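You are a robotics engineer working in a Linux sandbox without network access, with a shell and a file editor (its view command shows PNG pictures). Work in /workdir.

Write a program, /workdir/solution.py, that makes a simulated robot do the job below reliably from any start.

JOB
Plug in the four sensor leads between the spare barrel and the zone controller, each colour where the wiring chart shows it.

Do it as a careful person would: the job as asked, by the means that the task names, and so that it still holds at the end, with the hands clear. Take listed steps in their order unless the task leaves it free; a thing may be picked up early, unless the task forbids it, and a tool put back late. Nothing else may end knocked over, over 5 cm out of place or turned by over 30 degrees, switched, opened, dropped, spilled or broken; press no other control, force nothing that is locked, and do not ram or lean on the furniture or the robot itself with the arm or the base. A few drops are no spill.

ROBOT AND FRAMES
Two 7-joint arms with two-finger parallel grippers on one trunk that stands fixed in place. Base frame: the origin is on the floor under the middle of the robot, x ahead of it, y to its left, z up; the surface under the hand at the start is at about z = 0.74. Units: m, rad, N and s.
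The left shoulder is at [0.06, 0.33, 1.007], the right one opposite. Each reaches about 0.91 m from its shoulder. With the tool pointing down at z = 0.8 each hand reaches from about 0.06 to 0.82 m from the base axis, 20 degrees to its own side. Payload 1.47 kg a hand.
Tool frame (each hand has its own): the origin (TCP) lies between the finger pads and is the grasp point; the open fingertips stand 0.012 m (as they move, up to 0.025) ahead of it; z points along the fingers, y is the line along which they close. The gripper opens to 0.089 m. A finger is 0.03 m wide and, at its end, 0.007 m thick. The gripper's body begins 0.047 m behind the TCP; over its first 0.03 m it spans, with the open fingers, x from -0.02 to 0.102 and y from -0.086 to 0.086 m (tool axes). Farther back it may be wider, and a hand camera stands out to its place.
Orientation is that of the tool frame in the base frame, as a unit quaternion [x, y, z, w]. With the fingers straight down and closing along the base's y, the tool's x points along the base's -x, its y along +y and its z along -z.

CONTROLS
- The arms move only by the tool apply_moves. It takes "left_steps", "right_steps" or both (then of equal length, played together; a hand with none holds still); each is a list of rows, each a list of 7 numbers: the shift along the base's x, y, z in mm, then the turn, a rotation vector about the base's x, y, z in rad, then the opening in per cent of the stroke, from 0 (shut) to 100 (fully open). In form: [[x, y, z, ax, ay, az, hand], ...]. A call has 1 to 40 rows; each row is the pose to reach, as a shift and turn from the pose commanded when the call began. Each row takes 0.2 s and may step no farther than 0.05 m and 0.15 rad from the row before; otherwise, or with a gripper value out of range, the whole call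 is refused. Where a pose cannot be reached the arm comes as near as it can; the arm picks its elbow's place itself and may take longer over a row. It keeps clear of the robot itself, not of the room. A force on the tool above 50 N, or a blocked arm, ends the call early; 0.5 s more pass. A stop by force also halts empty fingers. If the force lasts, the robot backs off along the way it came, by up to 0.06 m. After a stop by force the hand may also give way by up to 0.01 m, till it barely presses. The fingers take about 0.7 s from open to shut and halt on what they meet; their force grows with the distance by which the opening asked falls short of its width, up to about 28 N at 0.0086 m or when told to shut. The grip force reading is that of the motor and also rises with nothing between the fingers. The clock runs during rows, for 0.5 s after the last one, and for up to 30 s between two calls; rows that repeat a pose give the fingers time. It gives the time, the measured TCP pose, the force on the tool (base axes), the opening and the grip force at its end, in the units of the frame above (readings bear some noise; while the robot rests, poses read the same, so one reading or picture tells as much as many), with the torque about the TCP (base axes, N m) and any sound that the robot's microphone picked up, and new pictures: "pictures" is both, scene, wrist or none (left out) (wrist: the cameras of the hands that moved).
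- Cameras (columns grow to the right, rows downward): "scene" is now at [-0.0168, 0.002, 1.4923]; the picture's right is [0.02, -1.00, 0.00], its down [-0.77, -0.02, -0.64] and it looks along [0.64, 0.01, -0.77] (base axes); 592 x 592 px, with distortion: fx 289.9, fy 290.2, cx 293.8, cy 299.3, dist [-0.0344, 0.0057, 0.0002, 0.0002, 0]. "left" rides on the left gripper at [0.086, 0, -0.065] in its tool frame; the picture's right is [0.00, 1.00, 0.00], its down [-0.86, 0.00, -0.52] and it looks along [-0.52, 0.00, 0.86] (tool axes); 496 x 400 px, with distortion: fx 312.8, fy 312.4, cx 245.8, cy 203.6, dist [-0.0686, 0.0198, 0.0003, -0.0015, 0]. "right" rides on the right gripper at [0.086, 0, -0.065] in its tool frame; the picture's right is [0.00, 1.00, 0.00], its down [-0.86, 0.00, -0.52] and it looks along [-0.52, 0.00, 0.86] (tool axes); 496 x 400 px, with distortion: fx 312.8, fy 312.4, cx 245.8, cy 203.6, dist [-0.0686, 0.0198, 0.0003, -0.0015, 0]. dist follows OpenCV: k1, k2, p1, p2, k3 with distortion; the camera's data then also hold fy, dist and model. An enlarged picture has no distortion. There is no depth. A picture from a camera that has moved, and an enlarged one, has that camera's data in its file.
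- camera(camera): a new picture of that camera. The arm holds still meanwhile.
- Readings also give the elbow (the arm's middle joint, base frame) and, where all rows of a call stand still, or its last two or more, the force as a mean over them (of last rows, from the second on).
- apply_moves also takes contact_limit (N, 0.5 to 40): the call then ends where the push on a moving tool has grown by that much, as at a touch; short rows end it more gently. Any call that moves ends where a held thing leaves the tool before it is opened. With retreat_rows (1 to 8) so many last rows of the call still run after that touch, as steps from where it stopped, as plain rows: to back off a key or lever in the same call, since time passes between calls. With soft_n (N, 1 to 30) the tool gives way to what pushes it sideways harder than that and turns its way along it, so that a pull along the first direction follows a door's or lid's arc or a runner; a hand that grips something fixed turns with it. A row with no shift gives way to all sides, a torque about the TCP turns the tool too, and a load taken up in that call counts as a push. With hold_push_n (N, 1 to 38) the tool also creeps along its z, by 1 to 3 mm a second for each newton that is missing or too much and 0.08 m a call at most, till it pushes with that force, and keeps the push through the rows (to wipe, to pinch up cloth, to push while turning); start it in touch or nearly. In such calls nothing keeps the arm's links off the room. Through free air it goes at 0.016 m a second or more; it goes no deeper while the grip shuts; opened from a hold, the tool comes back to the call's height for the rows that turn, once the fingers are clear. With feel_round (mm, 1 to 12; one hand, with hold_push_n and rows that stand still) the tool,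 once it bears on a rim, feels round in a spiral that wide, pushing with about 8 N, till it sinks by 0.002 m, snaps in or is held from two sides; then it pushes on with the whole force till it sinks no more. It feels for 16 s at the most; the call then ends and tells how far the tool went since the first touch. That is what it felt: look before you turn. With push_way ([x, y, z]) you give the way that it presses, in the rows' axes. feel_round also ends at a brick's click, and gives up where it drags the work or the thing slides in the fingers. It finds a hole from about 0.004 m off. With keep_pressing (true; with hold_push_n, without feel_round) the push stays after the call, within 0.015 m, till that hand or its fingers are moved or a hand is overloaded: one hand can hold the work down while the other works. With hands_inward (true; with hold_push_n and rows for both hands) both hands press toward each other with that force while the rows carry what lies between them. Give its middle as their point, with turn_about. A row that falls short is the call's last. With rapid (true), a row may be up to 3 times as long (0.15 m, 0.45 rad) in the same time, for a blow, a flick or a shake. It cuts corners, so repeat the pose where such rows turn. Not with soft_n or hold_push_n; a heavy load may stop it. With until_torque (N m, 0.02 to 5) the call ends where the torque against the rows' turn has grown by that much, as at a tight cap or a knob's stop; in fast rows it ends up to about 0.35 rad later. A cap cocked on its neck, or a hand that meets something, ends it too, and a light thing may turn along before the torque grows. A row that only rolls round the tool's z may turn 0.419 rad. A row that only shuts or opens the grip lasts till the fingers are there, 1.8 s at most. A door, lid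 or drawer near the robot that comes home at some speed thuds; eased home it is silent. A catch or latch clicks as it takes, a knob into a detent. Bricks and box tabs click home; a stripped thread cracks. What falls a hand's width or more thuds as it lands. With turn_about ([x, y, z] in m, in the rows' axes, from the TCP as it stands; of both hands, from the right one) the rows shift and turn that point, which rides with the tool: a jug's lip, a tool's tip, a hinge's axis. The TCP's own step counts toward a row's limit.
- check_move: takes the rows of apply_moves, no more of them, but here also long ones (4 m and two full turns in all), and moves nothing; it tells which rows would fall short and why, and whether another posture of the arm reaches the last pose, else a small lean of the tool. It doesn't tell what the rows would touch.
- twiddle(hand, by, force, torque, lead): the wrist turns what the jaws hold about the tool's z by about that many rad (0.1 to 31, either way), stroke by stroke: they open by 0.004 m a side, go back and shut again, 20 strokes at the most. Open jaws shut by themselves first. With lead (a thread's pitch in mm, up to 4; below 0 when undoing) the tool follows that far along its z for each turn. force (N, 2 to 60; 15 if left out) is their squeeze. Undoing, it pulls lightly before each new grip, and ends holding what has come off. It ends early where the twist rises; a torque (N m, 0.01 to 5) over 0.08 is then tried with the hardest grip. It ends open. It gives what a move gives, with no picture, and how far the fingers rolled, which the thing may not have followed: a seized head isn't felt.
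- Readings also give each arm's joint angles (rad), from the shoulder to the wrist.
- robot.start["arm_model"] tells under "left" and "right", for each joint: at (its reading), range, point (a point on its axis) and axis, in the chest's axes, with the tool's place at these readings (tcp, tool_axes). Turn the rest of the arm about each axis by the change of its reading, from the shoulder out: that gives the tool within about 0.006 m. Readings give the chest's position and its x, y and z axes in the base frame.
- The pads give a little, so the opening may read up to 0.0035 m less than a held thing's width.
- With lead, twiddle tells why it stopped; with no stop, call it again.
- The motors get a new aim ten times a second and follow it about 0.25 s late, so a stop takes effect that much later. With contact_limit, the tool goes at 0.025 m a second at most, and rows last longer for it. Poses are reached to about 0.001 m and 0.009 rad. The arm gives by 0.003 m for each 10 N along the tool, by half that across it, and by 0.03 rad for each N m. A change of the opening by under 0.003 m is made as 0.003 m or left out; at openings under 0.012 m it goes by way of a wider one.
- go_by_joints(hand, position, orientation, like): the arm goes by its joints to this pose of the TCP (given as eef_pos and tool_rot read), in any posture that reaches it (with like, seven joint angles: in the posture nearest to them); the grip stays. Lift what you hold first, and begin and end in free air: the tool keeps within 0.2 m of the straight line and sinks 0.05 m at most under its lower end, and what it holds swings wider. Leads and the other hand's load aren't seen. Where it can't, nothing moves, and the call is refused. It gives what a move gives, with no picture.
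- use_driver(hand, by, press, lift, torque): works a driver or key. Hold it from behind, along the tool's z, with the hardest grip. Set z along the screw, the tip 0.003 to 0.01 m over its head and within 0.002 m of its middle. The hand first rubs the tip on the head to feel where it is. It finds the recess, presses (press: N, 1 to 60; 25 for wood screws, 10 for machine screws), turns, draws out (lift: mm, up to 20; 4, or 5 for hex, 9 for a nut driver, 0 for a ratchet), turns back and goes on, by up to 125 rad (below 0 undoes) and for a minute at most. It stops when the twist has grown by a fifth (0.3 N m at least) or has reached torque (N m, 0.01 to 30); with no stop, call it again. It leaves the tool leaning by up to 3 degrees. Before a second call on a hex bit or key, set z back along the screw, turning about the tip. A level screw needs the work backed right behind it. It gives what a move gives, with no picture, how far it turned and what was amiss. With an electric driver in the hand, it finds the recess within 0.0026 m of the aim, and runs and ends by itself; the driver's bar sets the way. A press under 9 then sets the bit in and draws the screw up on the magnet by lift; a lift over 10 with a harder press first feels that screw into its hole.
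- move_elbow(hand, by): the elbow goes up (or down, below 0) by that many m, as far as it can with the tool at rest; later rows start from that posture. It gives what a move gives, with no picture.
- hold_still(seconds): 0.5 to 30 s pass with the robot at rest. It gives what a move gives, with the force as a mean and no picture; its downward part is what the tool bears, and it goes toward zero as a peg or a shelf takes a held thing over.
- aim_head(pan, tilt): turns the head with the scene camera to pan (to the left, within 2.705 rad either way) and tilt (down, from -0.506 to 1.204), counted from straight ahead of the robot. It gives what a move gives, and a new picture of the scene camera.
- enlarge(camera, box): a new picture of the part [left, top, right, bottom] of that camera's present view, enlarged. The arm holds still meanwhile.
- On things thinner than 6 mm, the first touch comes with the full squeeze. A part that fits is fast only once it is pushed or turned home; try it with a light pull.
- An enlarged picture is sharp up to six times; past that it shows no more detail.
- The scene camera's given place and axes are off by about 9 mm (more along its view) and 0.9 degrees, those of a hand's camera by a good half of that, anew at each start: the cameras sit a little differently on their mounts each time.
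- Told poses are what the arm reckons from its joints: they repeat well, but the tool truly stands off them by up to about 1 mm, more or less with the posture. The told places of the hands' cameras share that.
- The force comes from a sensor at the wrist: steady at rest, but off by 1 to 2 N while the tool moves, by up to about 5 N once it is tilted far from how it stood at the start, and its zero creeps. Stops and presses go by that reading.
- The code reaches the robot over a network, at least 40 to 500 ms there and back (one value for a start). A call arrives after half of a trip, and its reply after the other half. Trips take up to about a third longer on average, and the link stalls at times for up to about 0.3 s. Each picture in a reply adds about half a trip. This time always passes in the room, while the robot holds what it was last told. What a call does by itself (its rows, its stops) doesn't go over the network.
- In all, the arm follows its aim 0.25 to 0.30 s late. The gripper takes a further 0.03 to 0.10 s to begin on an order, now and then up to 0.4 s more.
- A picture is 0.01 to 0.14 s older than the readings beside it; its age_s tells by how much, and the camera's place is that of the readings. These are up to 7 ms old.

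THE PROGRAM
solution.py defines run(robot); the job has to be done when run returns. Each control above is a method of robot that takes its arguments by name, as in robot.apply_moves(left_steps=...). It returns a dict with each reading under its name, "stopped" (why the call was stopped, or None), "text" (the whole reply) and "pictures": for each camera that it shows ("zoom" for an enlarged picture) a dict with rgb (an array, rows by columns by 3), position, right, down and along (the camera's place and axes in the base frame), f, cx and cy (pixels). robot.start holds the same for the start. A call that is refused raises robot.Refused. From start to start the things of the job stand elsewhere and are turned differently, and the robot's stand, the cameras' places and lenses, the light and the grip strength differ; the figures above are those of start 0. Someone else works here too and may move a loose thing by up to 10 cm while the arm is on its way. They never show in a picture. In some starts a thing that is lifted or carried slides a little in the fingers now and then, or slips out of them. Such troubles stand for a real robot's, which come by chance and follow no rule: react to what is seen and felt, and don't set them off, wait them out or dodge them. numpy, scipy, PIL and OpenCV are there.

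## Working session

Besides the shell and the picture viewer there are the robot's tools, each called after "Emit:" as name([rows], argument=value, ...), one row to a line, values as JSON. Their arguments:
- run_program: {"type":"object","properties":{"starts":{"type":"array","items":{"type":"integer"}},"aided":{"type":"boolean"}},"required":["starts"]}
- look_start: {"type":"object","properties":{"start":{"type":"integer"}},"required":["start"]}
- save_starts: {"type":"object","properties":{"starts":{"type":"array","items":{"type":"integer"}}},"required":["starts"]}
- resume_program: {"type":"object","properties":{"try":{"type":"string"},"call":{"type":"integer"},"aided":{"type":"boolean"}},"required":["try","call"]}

Start 0 reads:
time: 0.0
left_eef_pos: [0.3528, 0.1717, 1.1498]
left_tool_rot: [-0.001, 1.0, 0.0, 0.0]
left_contact_force: [0.0, 0.0, 0.0]
left_ft_torque: [0.0, 0.0, 0.0]
left_opening: 0.0888
left_gripper_force: 0.0
left_joint angles: [1.189, -0.525, -0.468, 1.936, -0.229, 1.681, -2.389]
left_elbow: [0.042, 0.4369, 1.2841]
right_eef_pos: [0.3725, -0.1207, 1.1053]
right_tool_rot: [0.0, 1.0, 0.0, 0.0]
right_contact_force: [0.0, 0.0, 0.0]
right_ft_torque: [0.0, 0.0, 0.0]
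right_opening: 0.0888
right_gripper_force: 0.0
right_joint angles: [0.974, -0.356, -0.307, 1.981, -0.106, 1.501, -2.447]
right_elbow: [0.0419, -0.3851, 1.299]
chest position: [0.0, 0.0001, 1.0072]
chest axes: [[1.0, -0.0002, 0.0], [0.0002, 1.0, 0.0], [0.0, 0.0, 1.0]]
head pan, tilt: [0.023, 0.873]
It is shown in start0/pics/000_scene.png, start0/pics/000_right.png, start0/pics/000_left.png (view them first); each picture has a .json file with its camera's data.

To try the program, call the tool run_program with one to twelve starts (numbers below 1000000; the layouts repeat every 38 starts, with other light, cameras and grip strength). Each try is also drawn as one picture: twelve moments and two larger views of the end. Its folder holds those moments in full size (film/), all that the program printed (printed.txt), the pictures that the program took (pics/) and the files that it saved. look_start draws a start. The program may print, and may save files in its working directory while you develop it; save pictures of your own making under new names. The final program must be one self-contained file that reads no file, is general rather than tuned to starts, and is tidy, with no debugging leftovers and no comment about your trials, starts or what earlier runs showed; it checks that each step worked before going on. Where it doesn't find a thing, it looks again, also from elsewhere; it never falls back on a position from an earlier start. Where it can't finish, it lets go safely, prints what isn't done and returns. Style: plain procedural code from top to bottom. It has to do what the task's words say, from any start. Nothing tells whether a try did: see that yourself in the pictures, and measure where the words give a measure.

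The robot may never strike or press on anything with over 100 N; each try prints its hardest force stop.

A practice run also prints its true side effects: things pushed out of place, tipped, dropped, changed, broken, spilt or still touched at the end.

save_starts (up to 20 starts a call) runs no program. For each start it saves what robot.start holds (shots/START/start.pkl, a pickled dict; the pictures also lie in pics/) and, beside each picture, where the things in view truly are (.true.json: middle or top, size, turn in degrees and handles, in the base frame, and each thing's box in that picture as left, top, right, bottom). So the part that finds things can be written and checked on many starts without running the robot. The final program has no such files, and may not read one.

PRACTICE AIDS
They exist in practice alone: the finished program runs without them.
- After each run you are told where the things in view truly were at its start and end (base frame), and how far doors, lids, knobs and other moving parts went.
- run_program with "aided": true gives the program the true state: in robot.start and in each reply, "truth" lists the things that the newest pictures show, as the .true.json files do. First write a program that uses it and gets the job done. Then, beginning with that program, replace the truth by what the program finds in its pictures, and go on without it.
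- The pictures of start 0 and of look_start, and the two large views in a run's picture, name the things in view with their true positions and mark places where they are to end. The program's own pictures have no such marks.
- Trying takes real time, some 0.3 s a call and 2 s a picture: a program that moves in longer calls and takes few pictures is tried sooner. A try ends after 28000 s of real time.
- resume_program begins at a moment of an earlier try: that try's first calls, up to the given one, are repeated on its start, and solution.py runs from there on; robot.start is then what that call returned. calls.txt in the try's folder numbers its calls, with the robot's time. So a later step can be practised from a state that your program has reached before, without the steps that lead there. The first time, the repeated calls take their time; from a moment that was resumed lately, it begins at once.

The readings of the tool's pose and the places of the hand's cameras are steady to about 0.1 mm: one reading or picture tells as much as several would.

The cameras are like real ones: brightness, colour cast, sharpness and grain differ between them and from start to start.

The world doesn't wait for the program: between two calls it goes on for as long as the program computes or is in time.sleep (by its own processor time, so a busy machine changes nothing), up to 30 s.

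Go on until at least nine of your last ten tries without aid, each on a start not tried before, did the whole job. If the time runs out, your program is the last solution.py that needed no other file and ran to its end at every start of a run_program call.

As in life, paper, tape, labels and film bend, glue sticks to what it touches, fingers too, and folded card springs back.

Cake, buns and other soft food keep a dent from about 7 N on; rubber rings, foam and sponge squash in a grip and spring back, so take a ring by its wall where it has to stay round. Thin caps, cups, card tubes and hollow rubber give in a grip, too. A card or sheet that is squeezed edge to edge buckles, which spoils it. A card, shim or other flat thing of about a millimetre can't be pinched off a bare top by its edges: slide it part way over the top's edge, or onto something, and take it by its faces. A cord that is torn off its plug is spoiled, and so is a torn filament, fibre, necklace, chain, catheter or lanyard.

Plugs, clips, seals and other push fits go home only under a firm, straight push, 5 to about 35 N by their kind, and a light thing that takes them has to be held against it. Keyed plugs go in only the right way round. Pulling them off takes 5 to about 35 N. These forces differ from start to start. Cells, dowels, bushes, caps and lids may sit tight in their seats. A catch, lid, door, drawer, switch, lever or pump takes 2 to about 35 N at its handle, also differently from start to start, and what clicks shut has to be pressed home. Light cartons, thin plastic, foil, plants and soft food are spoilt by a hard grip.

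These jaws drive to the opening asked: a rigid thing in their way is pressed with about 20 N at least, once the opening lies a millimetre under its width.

```bash
cd /workdir; ls -laR . | head -50; cat start0/pics/*.json; nproc; free -g; python3 -V; python3 -c "import cv2, scipy, numpy; print(cv2.__version__, scipy.__version__, numpy.__version__)"
```

```text
.:
total 16
drwxr-xr-x  4 agent agent 4096 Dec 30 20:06 .
drwxr-xr-x 22 root  root  4096 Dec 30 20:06 ..
drwxr-xr-x  2 agent agent 4096 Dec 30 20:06 pics
drwxr-xr-x  3 agent agent 4096 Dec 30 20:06 start0

./pics:
total 8
drwxr-xr-x 2 agent agent 4096 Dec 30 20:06 .
drwxr-xr-x 4 agent agent 4096 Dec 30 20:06 ..

./start0:
total 12
drwxr-xr-x 3 agent agent 4096 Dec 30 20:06 .
drwxr-xr-x 4 agent agent 4096 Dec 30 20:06 ..
drwxr-xr-x 2 agent agent 4096 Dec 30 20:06 pics

./start0/pics:
total 1056
drwxr-xr-x 2 agent agent   4096 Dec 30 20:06 .
drwxr-xr-x 3 agent agent   4096 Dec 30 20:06 ..
-rw-r--r-- 1 agent agent    273 Jan  1  1970 000_left.json
-rw-r--r-- 1 agent agent 253134 Jan  1  1970 000_left.png
-rw-r--r-- 1 agent agent    276 Jan  1  1970 000_right.json
-rw-r--r-- 1 agent agent 289366 Jan  1  1970 000_right.png
-rw-r--r-- 1 agent agent    275 Jan  1  1970 000_scene.json
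-rw-r--r-- 1 agent agent 513251 Jan  1  1970 000_scene.png
{"position": [0.2663, 0.1711, 1.2148], "right": [-0.0018, 1.0, 0.0004], "down": [0.8556, 0.0013, 0.5176], "along": [0.5176, 0.0013, -0.8556], "f": 312.8, "cx": 245.8, "cy": 203.6, "fy": 312.4, "dist": [-0.0686, 0.0198, 0.0003, -0.0015, 0], "model": "radial", "age_s": 0.04}{"position": [0.2859, -0.1199, 1.169], "right": [-0.0001, 1.0, -0.0003], "down": [0.8557, 0.0003, 0.5175], "along": [0.5175, -0.0002, -0.8557], "f": 312.8, "cx": 245.8, "cy": 203.6, "fy": 312.4, "dist": [-0.0686, 0.0198, 0.0003, -0.0015, 0], "model": "radial", "age_s": 0.018}{"position": [-0.0168, 0.002, 1.4923], "right": [0.0232, -0.9997, 0.0], "down": [-0.7658, -0.0178, -0.6428], "along": [0.6426, 0.0149, -0.766], "f": 289.9, "cx": 293.8, "cy": 299.3, "fy": 290.2, "dist": [-0.0344, 0.0057, 0.0002, 0.0002, 0], "model": "radial", "age_s": 0.019}2
               total        used        free      shared  buff/cache   available
Mem:               3           0           3           0           0           3
Swap:              0           0           0
Python 3.13.15
4.12.0 1.16.1 2.3.5
```

View /workdir/start0/pics/000_scene.png

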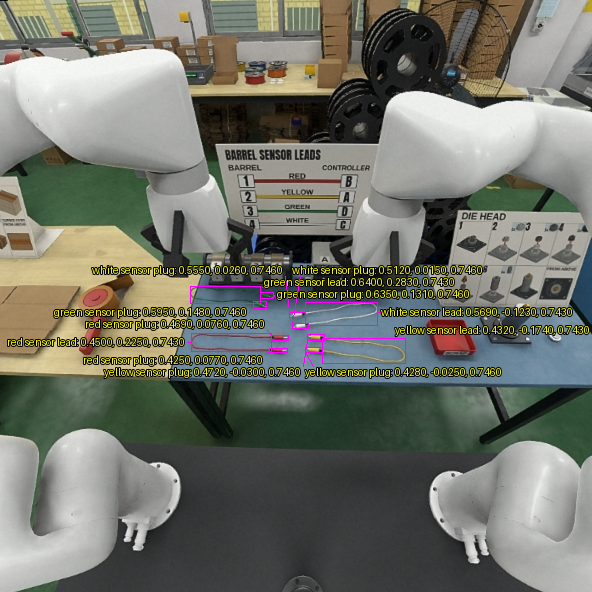

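View /workdir/start0/pics/000_right.png

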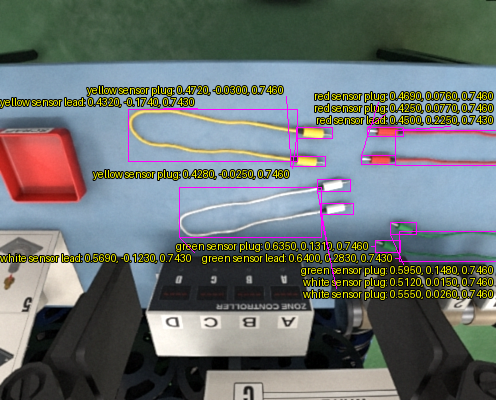

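View /workdir/start0/pics/000_left.png

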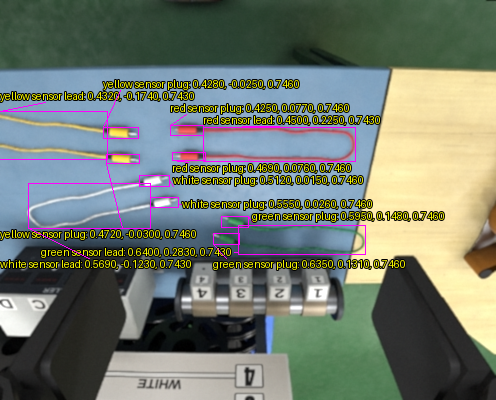

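Emit:
save_starts(starts=[0,1,2,3,4,5,6,7,8,9,10,11,12,13,14,15,16,17,18,19])

```text
shots/0: start.pkl, pics/000_scene.true.json, pics/000_right.true.json, pics/000_left.true.json
shots/1: start.pkl, pics/000_scene.true.json, pics/000_right.true.json, pics/000_left.true.json
shots/2: start.pkl, pics/000_scene.true.json, pics/000_right.true.json, pics/000_left.true.json
shots/3: start.pkl, pics/000_scene.true.json, pics/000_right.true.json, pics/000_left.true.json
shots/4: start.pkl, pics/000_scene.true.json, pics/000_right.true.json, pics/000_left.true.json
shots/5: start.pkl, pics/000_scene.true.json, pics/000_right.true.json, pics/000_left.true.json
shots/6: start.pkl, pics/000_scene.true.json, pics/000_right.true.json, pics/000_left.true.json
shots/7: start.pkl, pics/000_scene.true.json, pics/000_right.true.json, pics/000_left.true.json
shots/8: start.pkl, pics/000_scene.true.json, pics/000_right.true.json, pics/000_left.true.json
shots/9: start.pkl, pics/000_scene.true.json, pics/000_right.true.json, pics/000_left.true.json
shots/10: start.pkl, pics/000_scene.true.json, pics/000_right.true.json, pics/000_left.true.json
shots/11: start.pkl, pics/000_scene.true.json, pics/000_right.true.json, pics/000_left.true.json
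shots/12: start.pkl, pics/000_scene.true.json, pics/000_right.true.json, pics/000_left.true.json
shots/13: start.pkl, pics/000_scene.true.json, pics/000_right.true.json, pics/000_left.true.json
shots/14: start.pkl, pics/000_scene.true.json, pics/000_right.true.json, pics/000_left.true.json
shots/15: start.pkl, pics/000_scene.true.json, pics/000_right.true.json, pics/000_left.true.json
shots/16: start.pkl, pics/000_scene.true.json, pics/000_right.true.json, pics/000_left.true.json
shots/17: start.pkl, pics/000_scene.true.json, pics/000_right.true.json, pics/000_left.true.json
shots/18: start.pkl, pics/000_scene.true.json, pics/000_right.true.json, pics/000_left.true.json
shots/19: start.pkl, pics/000_scene.true.json, pics/000_right.true.json, pics/000_left.true.json
```

Emit:
look_start(start=1)

```text
time: 0.0
left_eef_pos: [0.3703, 0.1265, 1.126]
left_tool_rot: [0.0, 1.0, 0.0, -0.001]
left_contact_force: [0.0, 0.0, 0.0]
left_ft_torque: [0.0, 0.0, 0.0]
left_opening: 0.0888
left_gripper_force: 0.1
left_joint angles: [0.712, -0.344, -0.105, 1.927, -0.035, 1.557, -2.527]
left_elbow: [0.026, 0.367, 1.3002]
right_eef_pos: [0.42, -0.1957, 1.0831]
right_tool_rot: [0.0, 1.0, 0.0, -0.001]
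right_contact_force: [0.0, 0.0, 0.0]
right_ft_torque: [0.0, 0.0, 0.0]
right_opening: 0.0888
right_gripper_force: 0.0
right_joint angles: [1.419, -0.517, -0.81, 2.012, -0.365, 1.51, -2.438]
right_elbow: [0.08, -0.4481, 1.28]
chest position: [-0.0001, 0.0001, 1.0071]
chest axes: [[1.0, -0.0002, 0.0], [0.0002, 1.0, 0.0], [0.0, 0.0, 1.0]]
head pan, tilt: [-0.052, 0.969]
pictures: runs/002_start1/pics/000_scene.png, runs/002_start1/pics/000_right.png, runs/002_start1/pics/000_left.png
```

```bash
cd /workdir; ls -R shots/0; cat shots/0/pics/000_scene.true.json; echo; cat shots/0/pics/000_right.true.json; python3 -c "
import pickle
d=pickle.load(open('shots/0/start.pkl','rb'))
for k,v in d.items():
    if k=='pictures':
        for c,p in v.items(): print(c,{a:(b if a!='rgb' else b.shape) for a,b in p.items()})
    else: print(k,v)
"
```

```text
shots/0:
pics
start.pkl

shots/0/pics:
000_left.json
000_left.png
000_left.true.json
000_right.json
000_right.png
000_right.true.json
000_scene.json
000_scene.png
000_scene.true.json
{"time_s": 0.0, "things": [{"name": "red sensor lead", "centre": [0.45, 0.225, 0.743], "corners": [[0.469, 0.1, 0.746], [0.468, 0.336, 0.742], [0.434, 0.333, 0.742], [0.425, 0.101, 0.746]], "top_z": 0.747, "box": [191, 333, 271, 351]}, {"name": "red sensor plug", "centre": [0.425, 0.077, 0.746], "size": [0.013, 0.013, 0.052], "yaw": 120.0, "tilt": 90, "foot_top_z": [0.74, 0.753], "box": [269, 348, 287, 352]}, {"name": "red sensor plug", "centre": [0.469, 0.076, 0.746], "size": [0.013, 0.013, 0.052], "yaw": 176.0, "tilt": 90, "foot_top_z": [0.74, 0.753], "box": [271, 335, 288, 340]}, {"name": "yellow sensor lead", "centre": [0.432, -0.174, 0.743], "corners": [[0.469, -0.054, 0.746], [0.426, -0.049, 0.746], [0.403, -0.278, 0.742], [0.432, -0.282, 0.742]],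 "top_z": 0.747, "box": [322, 338, 405, 363]}, {"name": "yellow sensor plug", "centre": [0.428, -0.025, 0.746], "size": [0.013, 0.013, 0.052], "yaw": 169.0, "tilt": 90, "foot_top_z": [0.74, 0.753], "box": [305, 347, 322, 352]}, {"name": "yellow sensor plug", "centre": [0.472, -0.03, 0.746], "size": [0.013, 0.013, 0.052], "yaw": 168.0, "tilt": 90, "foot_top_z": [0.74, 0.753], "box": [307, 334, 324, 340]}, {"name": "green sensor lead", "centre": [0.64, 0.283, 0.743], "corners": [[0.665, 0.391, 0.742], [0.634, 0.39, 0.742], [0.604, 0.17, 0.746], [0.644, 0.152, 0.746]], "top_z": 0.747, "box": [190, 286, 260, 303]}, {"name": "green sensor plug", "centre": [0.595, 0.148, 0.746], "size": [0.013, 0.013, 0.052], "yaw": 117.0, "tilt": 90, "foot_top_z": [0.74, 0.753], "box": [253, 301, 266, 308]}, {"name": "green sensor plug", "centre": [0.635, 0.131, 0.746], "size": [0.013, 0.013, 0.052], "yaw": 68.0, "tilt": 90, "foot_top_z": [0.74, 0.753], "box": [260, 292, 273, 298]}, {"name": "white sensor lead", "centre": [0.569, -0.123, 0.743], "corners": [[0.61, -0.221, 0.742], [0.56, 0.002, 0.746], [0.518, -0.008, 0.746], [0.578, -0.231, 0.742]], "top_z": 0.747, "box": [305, 302, 377, 325]}, {"name": "white sensor plug", "centre": [0.512, 0.015, 0.746], "size": [0.013, 0.013, 0.052], "yaw": -177.0, "tilt": 90, "foot_top_z": [0.74, 0.753], "box": [292, 323, 308, 328]}, {"name": "white sensor plug", "centre": [0.555, 0.026, 0.746], "size": [0.013, 0.013, 0.052], "yaw": 30.0, "tilt": 90, "foot_top_z": [0.74, 0.753], "box": [289, 312, 305, 317]}]}
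{"time_s": 0.0, "things": [{"name": "red sensor lead", "centre": [0.45, 0.225, 0.743], "corners": [[0.469, 0.1, 0.746], [0.468, 0.336, 0.742], [0.434, 0.333, 0.742], [0.425, 0.101, 0.746]], "top_z": 0.747, "box": [395, 130, 505, 165]}, {"name": "red sensor plug", "centre": [0.425, 0.077, 0.746], "size": [0.013, 0.013, 0.052], "yaw": 120.0, "tilt": 90, "foot_top_z": [0.74, 0.753], "box": [367, 127, 403, 136]}, {"name": "red sensor plug", "centre": [0.469, 0.076, 0.746], "size": [0.013, 0.013, 0.052], "yaw": 176.0, "tilt": 90, "foot_top_z": [0.74, 0.753], "box": [361, 155, 395, 164]}, {"name": "yellow sensor lead", "centre": [0.432, -0.174, 0.743], "corners": [[0.469, -0.054, 0.746], [0.426, -0.049, 0.746], [0.403, -0.278, 0.742], [0.432, -0.282, 0.742]], "top_z": 0.747, "box": [128, 109, 297, 161]}, {"name": "yellow sensor plug", "centre": [0.428, -0.025, 0.746], "size": [0.013, 0.013, 0.052], "yaw": 169.0, "tilt": 90, "foot_top_z": [0.74, 0.753], "box": [296, 127, 332, 138]}, {"name": "yellow sensor plug", "centre": [0.472, -0.03, 0.746], "size": [0.013, 0.013, 0.052], "yaw": 168.0, "tilt": 90, "foot_top_z": [0.74, 0.753], "box": [290, 156, 325, 166]}, {"name": "green sensor lead", "centre": [0.64, 0.283, 0.743], "corners": [[0.665, 0.391, 0.742], [0.634, 0.39, 0.742], [0.604, 0.17, 0.746], [0.644, 0.152, 0.746]], "top_z": 0.747, "box": [399, 231, 505, 261]}, {"name": "green sensor plug", "centre": [0.595, 0.148, 0.746], "size": [0.013, 0.013, 0.052], "yaw": 117.0, "tilt": 90, "foot_top_z": [0.74, 0.753], "box": [390, 222, 416, 234]}, {"name": "green sensor plug", "centre": [0.635, 0.131, 0.746], "size": [0.013, 0.013, 0.052], "yaw": 68.0, "tilt": 90, "foot_top_z": [0.74, 0.753], "box": [375, 240, 400, 252]}, {"name": "white sensor lead", "centre": [0.569, -0.123, 0.743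], "corners": [[0.61, -0.221, 0.742], [0.56, 0.002, 0.746], [0.518, -0.008, 0.746], [0.578, -0.231, 0.742]], "top_z": 0.747, "box": [179, 187, 321, 237]}, {"name": "white sensor plug", "centre": [0.512, 0.015, 0.746], "size": [0.013, 0.013, 0.052], "yaw": -177.0, "tilt": 90, "foot_top_z": [0.74, 0.753], "box": [317, 179, 350, 191]}, {"name": "white sensor plug", "centre": [0.555, 0.026, 0.746], "size": [0.013, 0.013, 0.052], "yaw": 30.0, "tilt": 90, "foot_top_z": [0.74, 0.753], "box": [320, 203, 353, 214]}]}stopped None
text time: 0.0
left_eef_pos: [0.3528, 0.1717, 1.1498]
left_tool_rot: [-0.001, 1.0, 0.0, 0.0]
left_contact_force: [0.0, 0.0, 0.0]
left_ft_torque: [0.0, 0.0, 0.0]
left_opening: 0.0888
left_gripper_force: 0.0
left_joint angles: [1.189, -0.525, -0.468, 1.936, -0.229, 1.681, -2.389]
left_elbow: [0.042, 0.4369, 1.2841]
right_eef_pos: [0.3725, -0.1207, 1.1053]
right_tool_rot: [0.0, 1.0, 0.0, 0.0]
right_contact_force: [0.0, 0.0, 0.0]
right_ft_torque: [0.0, 0.0, 0.0]
right_opening: 0.0888
right_gripper_force: 0.0
right_joint angles: [0.974, -0.356, -0.307, 1.981, -0.106, 1.501, -2.447]
right_elbow: [0.0419, -0.3851, 1.299]
chest position: [0.0, 0.0001, 1.0072]
chest axes: [[1.0, -0.0002, 0.0], [0.0002, 1.0, 0.0], [0.0, 0.0, 1.0]]
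head pan, tilt: [0.023, 0.873]
time 0.0
left_eef_pos [0.3528, 0.1717, 1.1498]
left_tool_rot [-0.001, 1.0, 0.0, 0.0]
left_contact_force [0.0, 0.0, 0.0]
left_ft_torque [0.0, 0.0, 0.0]
left_opening 0.0888
left_gripper_force 0.0
left_joint angles [1.189, -0.525, -0.468, 1.936, -0.229, 1.681, -2.389]
left_elbow [0.042, 0.4369, 1.2841]
right_eef_pos [0.3725, -0.1207, 1.1053]
right_tool_rot [0.0, 1.0, 0.0, 0.0]
right_contact_force [0.0, 0.0, 0.0]
right_ft_torque [0.0, 0.0, 0.0]
right_opening 0.0888
right_gripper_force 0.0
right_joint angles [0.974, -0.356, -0.307, 1.981, -0.106, 1.501, -2.447]
right_elbow [0.0419, -0.3851, 1.299]
chest position [0.0, 0.0001, 1.0072]
chest axes [[1.0, -0.0002, 0.0], [0.0002, 1.0, 0.0], [0.0, 0.0, 1.0]]
head pan, tilt [0.023, 0.873]
scene {'position': array([-0.0168,  0.002 ,  1.4923]), 'right': array([ 0.0232, -0.9997,  0.    ]), 'down': array([-0.7658, -0.0178, -0.6428]), 'along': array([ 0.6426,  0.0149, -0.766 ]), 'f': 289.9, 'cx': 293.8, 'cy': 299.3, 'fy': 290.2, 'dist': array([-0.0344,  0.0057,  0.0002,  0.0002,  0.    ]), 'model': 'radial', 'age_s': 0.019, 'rgb': (592, 592, 3)}
right {'position': array([ 0.2859, -0.1199,  1.169 ]), 'right': array([-1.e-04,  1.e+00, -3.e-04]), 'down': array([8.557e-01, 3.000e-04, 5.175e-01]), 'along': array([ 5.175e-01, -2.000e-04, -8.557e-01]), 'f': 312.8, 'cx': 245.8, 'cy': 203.6, 'fy': 312.4, 'dist': array([-0.0686,  0.0198,  0.0003, -0.0015,  0.    ]), 'model': 'radial', 'age_s': 0.018, 'rgb': (400, 496, 3)}
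left {'position': array([0.2663, 0.1711, 1.2148]), 'right': array([-1.8e-03,  1.0e+00,  4.0e-04]), 'down': array([0.8556, 0.0013, 0.5176]), 'along': array([ 0.5176,  0.0013, -0.8556]), 'f': 312.8, 'cx': 245.8, 'cy': 203.6, 'fy': 312.4, 'dist': array([-0.0686,  0.0198,  0.0003, -0.0015,  0.    ]), 'model': 'radial', 'age_s': 0.04, 'rgb': (400, 496, 3)}
arm_model {'left': {'at': [1.18787, -0.52447, -0.46705, 1.93505, -0.22934, 1.68058, -2.38953], 'range': [[-3.05433, 3.05433], [-2.02458, 2.05949], [-3.05433, 3.05433], [-0.05236, 3.15905], [-3.05433, 3.05433], [-1.65806, 3.10669], [-3.05433, 3.05433]], 'point': [[0.06, 0.33, 0.0], [0.06, 0.33, 0.0], [0.0052, 0.4661, 0.2536], [0.0423, 0.4373, 0.2771], [0.2971, 0.2235, 0.3896], [0.2971, 0.2235, 0.3896], [0.3527, 0.1717, 0.2926]], 'axis': [[0.0, 0.0, -1.0], [0.9276, 0.3736, 0.0], [0.1871, -0.4646, -0.8656], [0.6826, 0.6951, -0.2255], [-0.7267, 0.6781, -0.1094], [0.6822, 0.7312, 0.0004], [-0.0002, -0.0004, 1.0]], 'slides': [False, False, False, False, False, False, False], 'tcp': [0.3527, 0.1718, 0.1428], 'tool_axes': [[-1.0, -0.0013, -0.0002], [-0.0013, 1.0, 0.0004], [0.0002, 0.0004, -1.0]]}, 'right': {'at': [0.97442, -0.3557, -0.30665, 1.9813, -0.10577, 1.50133, -2.44765], 'range': [[-3.05433, 3.05433], [-2.02458, 2.05949], [-3.05433, 3.05433], [-0.05236, 3.15905], [-3.05433, 3.05433], [-1.65806, 3.10669], [-3.05433, 3.05433]], 'point': [[0.06, -0.33, 0.0], [0.06, -0.33, 0.0], [0.0027, -0.4144, 0.2747], [0.0421, -0.3845, 0.2921], [0.3143, -0.169, 0.3451], [0.3143, -0.169, 0.3451], [0.3727, -0.1205, 0.2481]], 'axis': [[0.0, 0.0, 1.0], [-0.8274, 0.5616, 0.0], [-0.1956, -0.2882, 0.9374], [-0.6299, 0.7695, 0.1051], [0.7673, 0.6375, -0.0697], [-0.6391, 0.7691, -0.0002], [-0.0001, -0.0004, -1.0]], 'slides': [False, False, False, False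, False, False, False], 'tcp': [0.3727, -0.1205, 0.0983], 'tool_axes': [[-1.0, 0.0006, 0.0001], [0.0006, 1.0, -0.0004], [-0.0001, -0.0004, -1.0]]}}
```

Emit:
save_starts(starts=[20,21,22,23,24,25,26,27,28,29,30,31,32,33,34,35,36,37])

```text
shots/20: start.pkl, pics/000_scene.true.json, pics/000_right.true.json, pics/000_left.true.json
shots/21: start.pkl, pics/000_scene.true.json, pics/000_right.true.json, pics/000_left.true.json
shots/22: start.pkl, pics/000_scene.true.json, pics/000_right.true.json, pics/000_left.true.json
shots/23: start.pkl, pics/000_scene.true.json, pics/000_right.true.json, pics/000_left.true.json
shots/24: start.pkl, pics/000_scene.true.json, pics/000_right.true.json, pics/000_left.true.json
shots/25: start.pkl, pics/000_scene.true.json, pics/000_right.true.json, pics/000_left.true.json
shots/26: start.pkl, pics/000_scene.true.json, pics/000_right.true.json, pics/000_left.true.json
shots/27: start.pkl, pics/000_scene.true.json, pics/000_right.true.json, pics/000_left.true.json
shots/28: start.pkl, pics/000_scene.true.json, pics/000_right.true.json, pics/000_left.true.json
shots/29: start.pkl, pics/000_scene.true.json, pics/000_right.true.json, pics/000_left.true.json
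shots/30: start.pkl, pics/000_scene.true.json, pics/000_right.true.json, pics/000_left.true.json
shots/31: start.pkl, pics/000_scene.true.json, pics/000_right.true.json, pics/000_left.true.json
shots/32: start.pkl, pics/000_scene.true.json, pics/000_right.true.json, pics/000_left.true.json
shots/33: start.pkl, pics/000_scene.true.json, pics/000_right.true.json, pics/000_left.true.json
shots/34: start.pkl, pics/000_scene.true.json, pics/000_right.true.json, pics/000_left.true.json
shots/35: start.pkl, pics/000_scene.true.json, pics/000_right.true.json, pics/000_left.true.json
shots/36: start.pkl, pics/000_scene.true.json, pics/000_right.true.json, pics/000_left.true.json
shots/37: start.pkl, pics/000_scene.true.json, pics/000_right.true.json, pics/000_left.true.json
```

```bash
cd /workdir; mkdir -p tmp; cat > tmp/mont.py <<'E'
import pickle, numpy as np, cv2, sys
def load(s): return pickle.load(open(f'/workdir/shots/{s}/start.pkl','rb'))
for k in range(0,38,12):
    ims=[]
    for s in range(k,min(k+12,38)):
        d=load(s); im=d['pictures']['scene']['rgb'][90:420,90:520].copy()
        cv2.putText(im,str(s),(5,20),0,0.7,(255,255,0),2)
        ims.append(im)
    while len(ims)<12: ims.append(ims[0]*0)
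    M=np.vstack([np.hstack(ims[i:i+4]) for i in range(0,12,4)])
    cv2.imwrite(f'/workdir/tmp/m{k}.png',M[...,::-1])
E
python3 tmp/mont.py
```

```text
(no output)
```

View /workdir/tmp/m0.png

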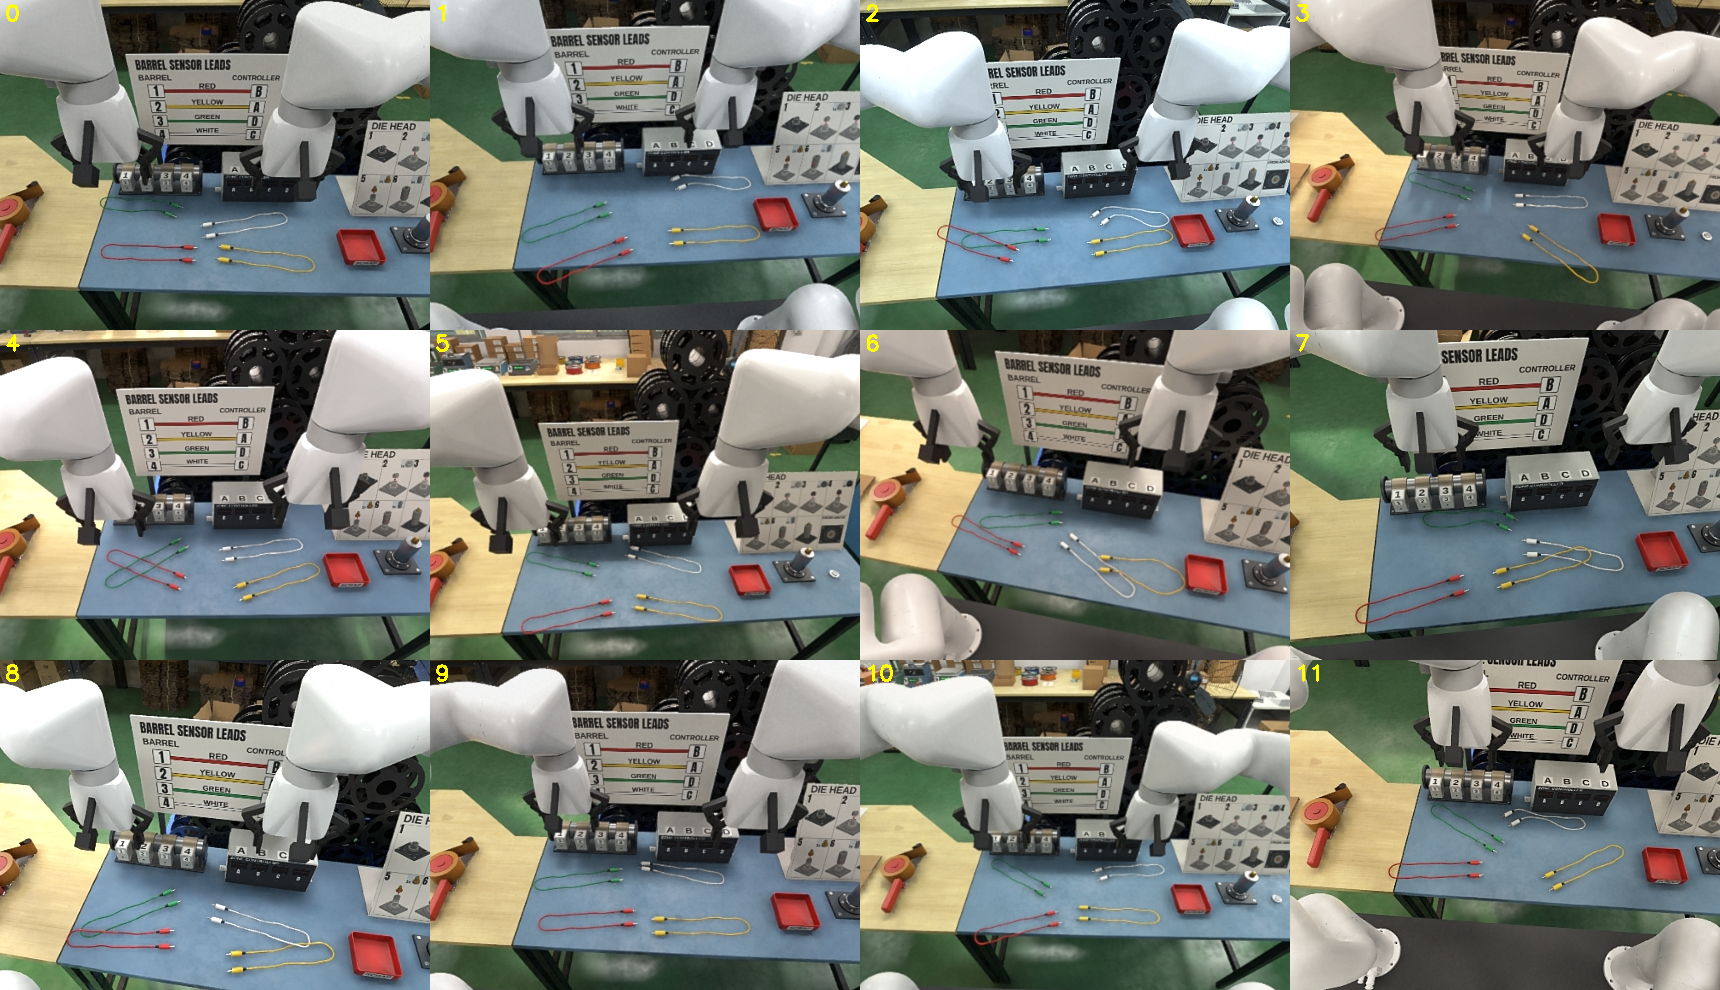

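View /workdir/tmp/m12.png

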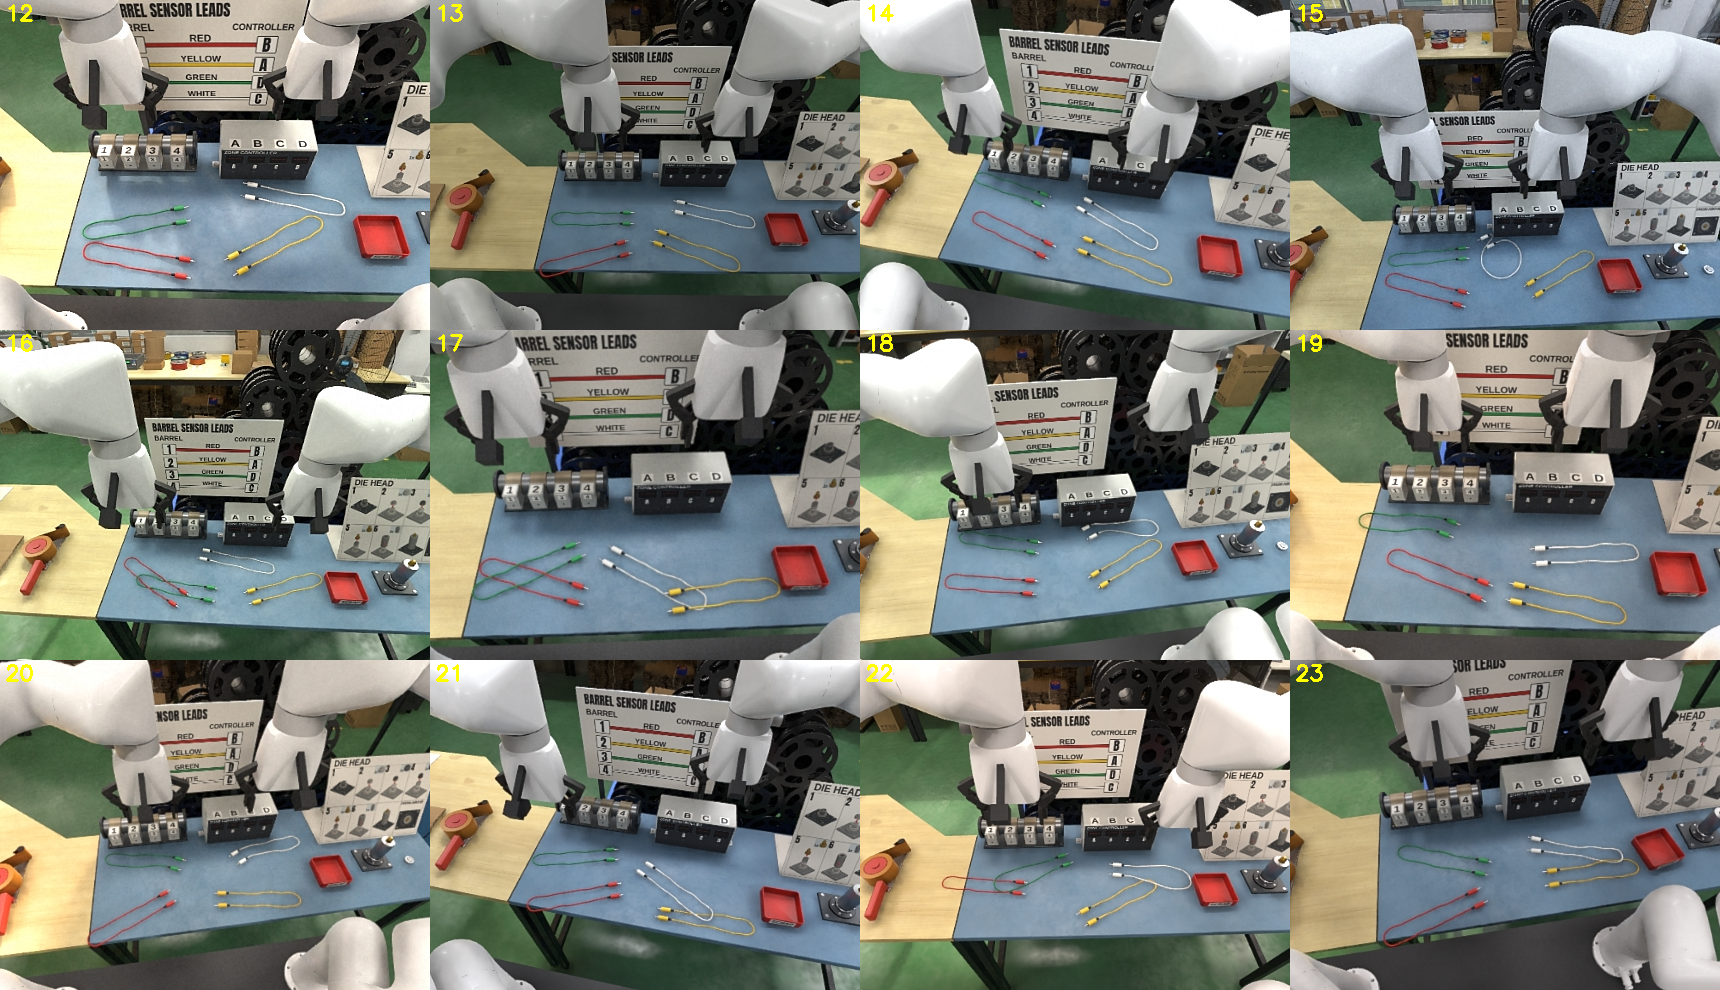

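View /workdir/tmp/m24.png

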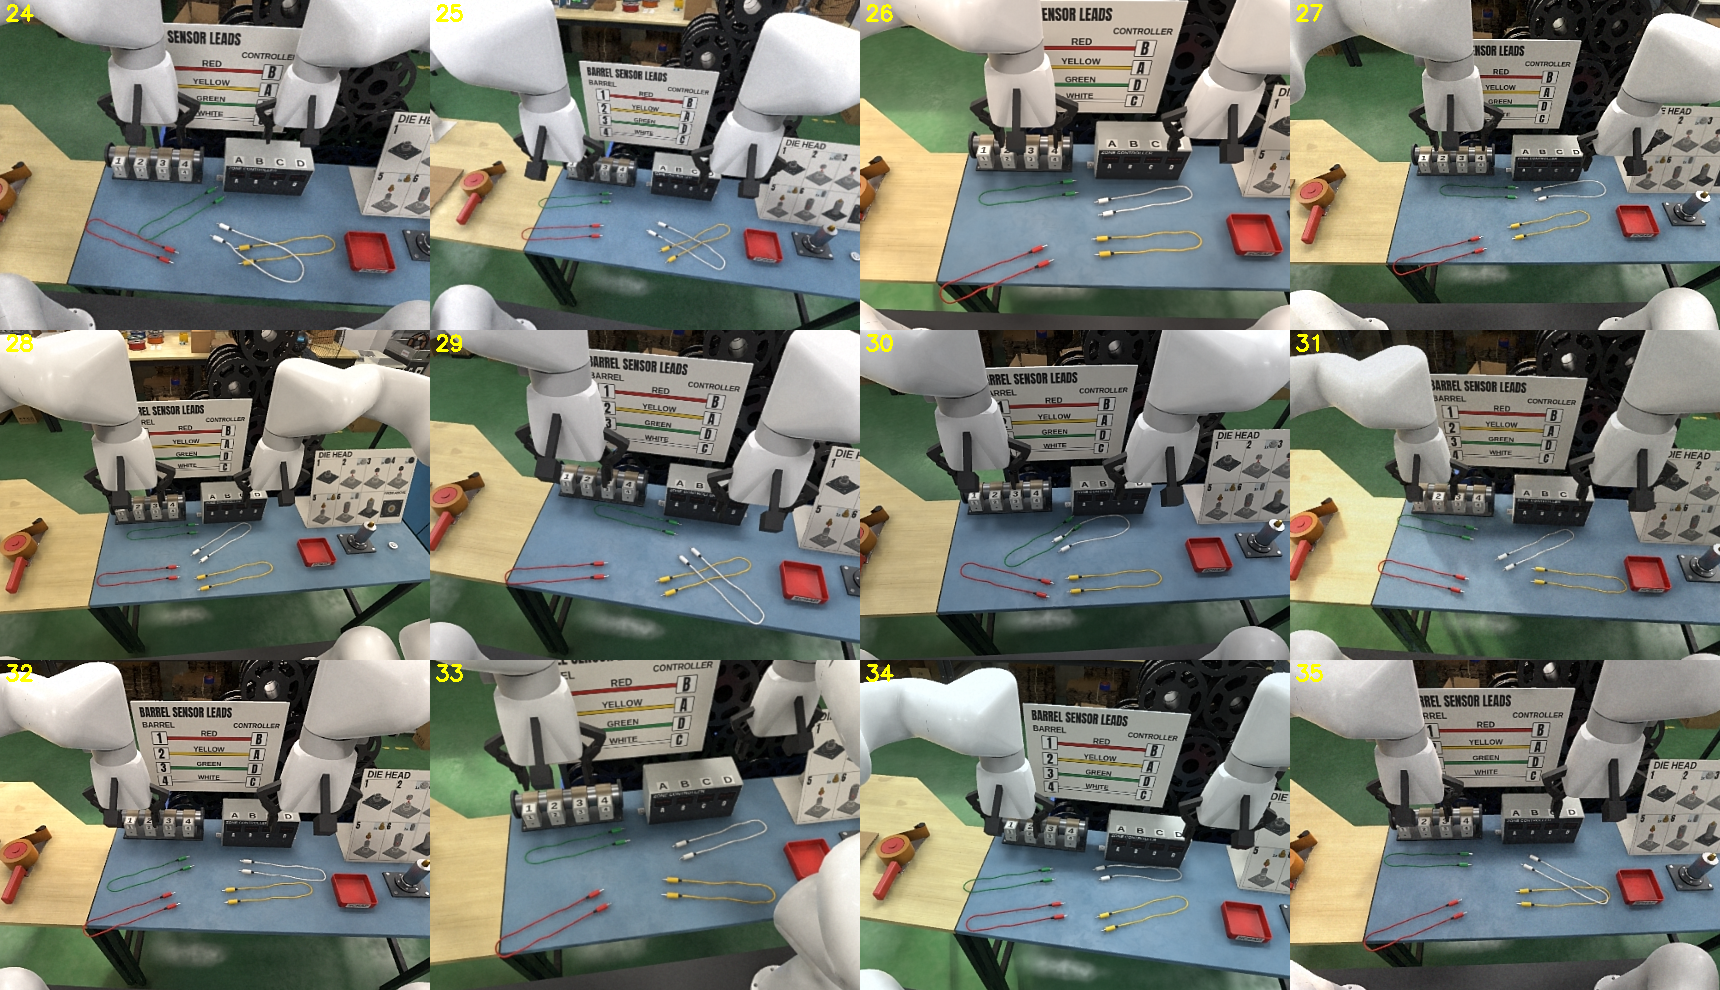

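```bash
cd /workdir; cat > solution.py <<'E'
import numpy as np, cv2
from scipy.spatial.transform import Rotation as Rot

def rows_to(p0,R0,p1,R1,g,n=None):
    d=np.array(p1)-np.array(p0); rv=(R1*R0.inv()).as_rotvec()
    n=n or int(max(np.linalg.norm(d)/0.035,np.linalg.norm(rv)/0.12,1))+1
    return [[*(d*1000*(i+1)/n),*(rv*(i+1)/n),g] for i in range(n)]

def run(robot):
    s=robot.start
    for t in s.get('truth',[]): print(t)
    D=Rot.from_quat([0,1,0,0])
    L=rows_to(s['left_eef_pos'],Rot.from_quat(s['left_tool_rot']),[0.35,0.42,1.1],D,100,12)
    R=rows_to(s['right_eef_pos'],Rot.from_quat(s['right_tool_rot']),[0.35,-0.42,1.1],D,100,12)
    s=robot.apply_moves(left_steps=L,right_steps=R,pictures='scene')
    print(s['text'])
    for box in ([200,130,400,250],[195,220,295,320],[300,220,400,320],[250,285,340,375]):
        r=robot.enlarge(camera='scene',box=box)
        print(r['text'], {k:v for k,v in r['pictures']['zoom'].items() if k!='rgb'}, r['pictures']['zoom']['rgb'].shape)
    # tool yawed by 180 -> camera on far side ; here default
    L=rows_to(s['left_eef_pos'],Rot.from_quat(s['left_tool_rot']),[0.62,0.23,0.83],D,100)
    s=robot.apply_moves(left_steps=L,pictures='both')
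    print(s['text'])
    r=robot.enlarge(camera='left',box=[120,150,370,400])
    R=rows_to(s['right_eef_pos'],Rot.from_quat(s['right_tool_rot']),[0.62,-0.1,0.83],D,100)
    s=robot.apply_moves(right_steps=R,pictures='both')
    print(s['text'])
    r=robot.enlarge(camera='right',box=[120,150,370,400])
    R=rows_to(s['right_eef_pos'],Rot.from_quat(s['right_tool_rot']),[0.47,-0.03,0.80],D,100)
    s=robot.apply_moves(right_steps=R,pictures='both')
    print(s['text'])
    r=robot.enlarge(camera='right',box=[170,60,330,220])
E
```

```text
(no output)
```

Emit:
run_program(starts=[0], aided=true)

```text
start 0: the program ran to its end; ended at 17 s after 11 calls; force stops 0; side effects: none; picture: runs/004_start0/film.png
truly, at the start (base frame, m): red sensor lead middle [0.45, 0.225, 0.743]; red sensor plug middle [0.425, 0.077, 0.746], turned 120.0 degrees; red sensor plug middle [0.469, 0.076, 0.746], turned 176.0 degrees; yellow sensor lead middle [0.432, -0.174, 0.743]; yellow sensor plug middle [0.428, -0.025, 0.746], turned 169.0 degrees; yellow sensor plug middle [0.472, -0.03, 0.746], turned 168.0 degrees; green sensor lead middle [0.64, 0.283, 0.743]; green sensor plug middle [0.595, 0.148, 0.746], turned 117.0 degrees; green sensor plug middle [0.635, 0.131, 0.746], turned 68.0 degrees; white sensor lead middle [0.569, -0.123, 0.743]; white sensor plug middle [0.512, 0.015, 0.746], turned -177.0 degrees; white sensor plug middle [0.555, 0.026, 0.746], turned 30.0 degrees
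truly, at the end (base frame, m): red sensor lead middle [0.45, 0.225, 0.743]; red sensor plug middle [0.425, 0.077, 0.746], turned 120.0 degrees; red sensor plug middle [0.469, 0.076, 0.746], turned 176.0 degrees; yellow sensor lead middle [0.432, -0.174, 0.743]; yellow sensor plug middle [0.428, -0.025, 0.746], turned 169.0 degrees; yellow sensor plug middle [0.472, -0.03, 0.746], turned 168.0 degrees; green sensor lead middle [0.64, 0.283, 0.743]; green sensor plug middle [0.595, 0.148, 0.746], turned 117.0 degrees; green sensor plug middle [0.635, 0.131, 0.746], turned 68.0 degrees; white sensor lead middle [0.569, -0.123, 0.743]; white sensor plug middle [0.512, 0.015, 0.746], turned -177.0 degrees; white sensor plug middle [0.555, 0.026, 0.746], turned 30.0 degrees; empty spool middle [0.948, 0.03, 0.791], turned -90.0 degrees; empty spool middle [0.948, 0.129, 0.62], turned -90.0 degrees; red scrap tray middle [0.475, -0.432, 0.755], turned -90.0 degrees; red tape gun middle [0.539, 0.662, 0.769], turned 5.0 degrees
29} (592, 592, 3)
time: 8.1
left_eef_pos: [0.6206, 0.2296, 0.8304]
left_tool_rot: [0.0, 1.0, 0.001, -0.001]
left_contact_force: [0.4, -0.3, 0.0]
left_ft_torque: [0.04, 0.05, 0.01]
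left_opening: 0.0888
left_gripper_force: 0.0
left_joint angles: [2.489, -0.798, -2.103, 1.745, -0.778, 1.075, -2.484]
left_elbow: [0.2688, 0.4329, 1.1931]
right_eef_pos: [0.3497, -0.4201, 1.0999]
right_tool_rot: [0.001, 1.0, 0.0, 0.0]
right_contact_force: [0.2, -0.3, -0.4]
right_ft_torque: [0.03, 0.03, -0.01]
right_opening: 0.0888
right_gripper_force: 0.1
right_joint angles: [0.805, -0.853, -0.654, 2.15, -0.482, 1.71, -2.876]
right_elbow: [-0.0509, -0.4909, 1.2311]
left joints allow a turn about the tool's z of: [0.698, -5.76]
chest position: [0.0, -0.0, 1.0072]
chest axes: [[1.0, -0.0001, 0.0], [0.0001, 1.0, 0.0], [0.0, 0.0, 1.0]]
head pan, tilt: [0.023, 0.873]
time: 13.2
left_eef_pos: [0.62, 0.2298, 0.8292]
left_tool_rot: [0.0, 1.0, 0.001, 0.0]
left_contact_force: [-0.1, 0.1, 0.1]
left_ft_torque: [-0.01, -0.02, 0.0]
left_opening: 0.0888
left_gripper_force: 0.2
left_joint angles: [2.485, -0.798, -2.101, 1.751, -0.782, 1.068, -2.48]
left_elbow: [0.2679, 0.433, 1.1931]
right_eef_pos: [0.6203, -0.1003, 0.8307]
right_tool_rot: [0.0, 1.0, 0.0, 0.0]
right_contact_force: [-0.1, -0.1, 0.1]
right_ft_torque: [0.01, -0.02, 0.0]
right_opening: 0.0888
right_gripper_force: 0.1
right_joint angles: [0.846, 0.684, -0.579, 1.597, 0.426, 0.99, -3.007]
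right_elbow: [0.227, -0.185, 1.2059]
right joints allow a turn about the tool's z of: [6.283, -0.175]
chest position: [0.0, 0.0001, 1.0072]
chest axes: [[1.0, 0.0, 0.0], [0.0, 1.0, 0.0], [0.0, 0.0, 1.0]]
head pan, tilt: [0.023, 0.873]
time: 16.4
left_eef_pos: [0.62, 0.2299, 0.8292]
left_tool_rot: [0.0, 1.0, 0.001, 0.0]
left_contact_force: [0.0, 0.1, -0.1]
left_ft_torque: [-0.02, -0.01, 0.0]
left_opening: 0.0888
left_gripper_force: 0.0
left_joint angles: [2.485, -0.796, -2.101, 1.751, -0.782, 1.068, -2.48]
left_elbow: [0.2679, 0.433, 1.1931]
right_eef_pos: [0.471, -0.0301, 0.7992]
right_tool_rot: [0.0, 1.0, -0.001, 0.0]
right_contact_force: [-0.2, 0.0, 0.1]
right_ft_torque: [0.01, -0.03, 0.0]
right_opening: 0.0888
right_gripper_force: 0.1
right_joint angles: [1.201, 0.445, -0.593, 2.068, 0.368, 0.731, -2.768]
right_elbow: [0.147, -0.1862, 1.2531]
right joints allow a turn about the tool's z of: [6.283, -0.349]
chest position: [0.0001, 0.0001, 1.0072]
chest axes: [[1.0, 0.0, -0.0001], [0.0, 1.0, 0.0], [0.0001, 0.0, 1.0]]
head pan, tilt: [0.023, 0.873]
```

```bash
cd /workdir; ls runs/004_start0 runs/004_start0/pics; cat runs/004_start0/calls.txt; grep -n "position" runs/004_start0/printed.txt | grep -v chest; cd runs/004_start0/pics; python3 -c "
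import cv2,glob,numpy as np
f=sorted(glob.glob('*zoom*.png')); print(f,[cv2.imread(x).shape for x in f])
"
```

```text
runs/004_start0:
calls.txt
film
film.png
pics
printed.txt
solution.py

runs/004_start0/pics:
000_left.json
000_left.png
000_right.json
000_right.png
000_scene.json
000_scene.png
001_scene.json
001_scene.png
002_zoom.json
002_zoom.png
003_zoom.json
003_zoom.png
004_zoom.json
004_zoom.png
005_zoom.json
005_zoom.png
006_left.json
006_left.png
006_scene.json
006_scene.png
007_zoom.json
007_zoom.png
008_right.json
008_right.png
008_scene.json
008_scene.png
009_zoom.json
009_zoom.png
010_right.json
010_right.png
010_scene.json
010_scene.png
011_zoom.json
011_zoom.png
1 3.1 s apply_moves
2 3.5 s enlarge
3 3.8 s enlarge
4 4.2 s enlarge
5 4.5 s enlarge
6 8.1 s apply_moves
7 8.5 s enlarge
8 13.2 s apply_moves
9 13.7 s enlarge
10 16.4 s apply_moves
11 16.9 s enlarge
35:2.91 times; it has an f, cx and cy of its own {'position': array([-0.0169,  0.002 ,  1.4923]), 'right': array([ 0.0234, -0.9997,  0.    ]), 'down': array([-0.7658, -0.018 , -0.6428]), 'along': array([ 0.6426,  0.0151, -0.766 ]), 'f': 844.9, 'cx': 277.6, 'cy': 618.2, 'age_s': 0.046} (592, 592, 3)
36:5.88 times; it has an f, cx and cy of its own {'position': array([-0.0168,  0.002 ,  1.4923]), 'right': array([ 0.0234, -0.9997,  0.    ]), 'down': array([-0.7658, -0.018 , -0.6428]), 'along': array([ 0.6426,  0.0151, -0.766 ]), 'f': 1704.9, 'cx': 584.8, 'cy': 469.4, 'age_s': 0.03} (592, 592, 3)
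37:5.88 times; it has an f, cx and cy of its own {'position': array([-0.0168,  0.002 ,  1.4923]), 'right': array([ 0.0234, -0.9997,  0.    ]), 'down': array([-0.7658, -0.018 , -0.6428]), 'along': array([ 0.6426,  0.0151, -0.766 ]), 'f': 1704.9, 'cx': -36.8, 'cy': 469.4, 'age_s': 0.048} (592, 592, 3)
38:6.56 times; it has an f, cx and cy of its own {'position': array([-0.0168,  0.002 ,  1.4923]), 'right': array([ 0.0234, -0.9997,  0.    ]), 'down': array([-0.7658, -0.018 , -0.6428]), 'along': array([ 0.6426,  0.0151, -0.766 ]), 'f': 1900.3, 'cx': 288.0, 'cy': 94.1, 'age_s': 0.029} (592, 592, 3)
['002_zoom.png', '003_zoom.png', '004_zoom.png', '005_zoom.png', '007_zoom.png', '009_zoom.png', '011_zoom.png'] [(592, 592, 3), (592, 592, 3), (592, 592, 3), (592, 592, 3), (394, 496, 3), (394, 496, 3), (394, 496, 3)]
```

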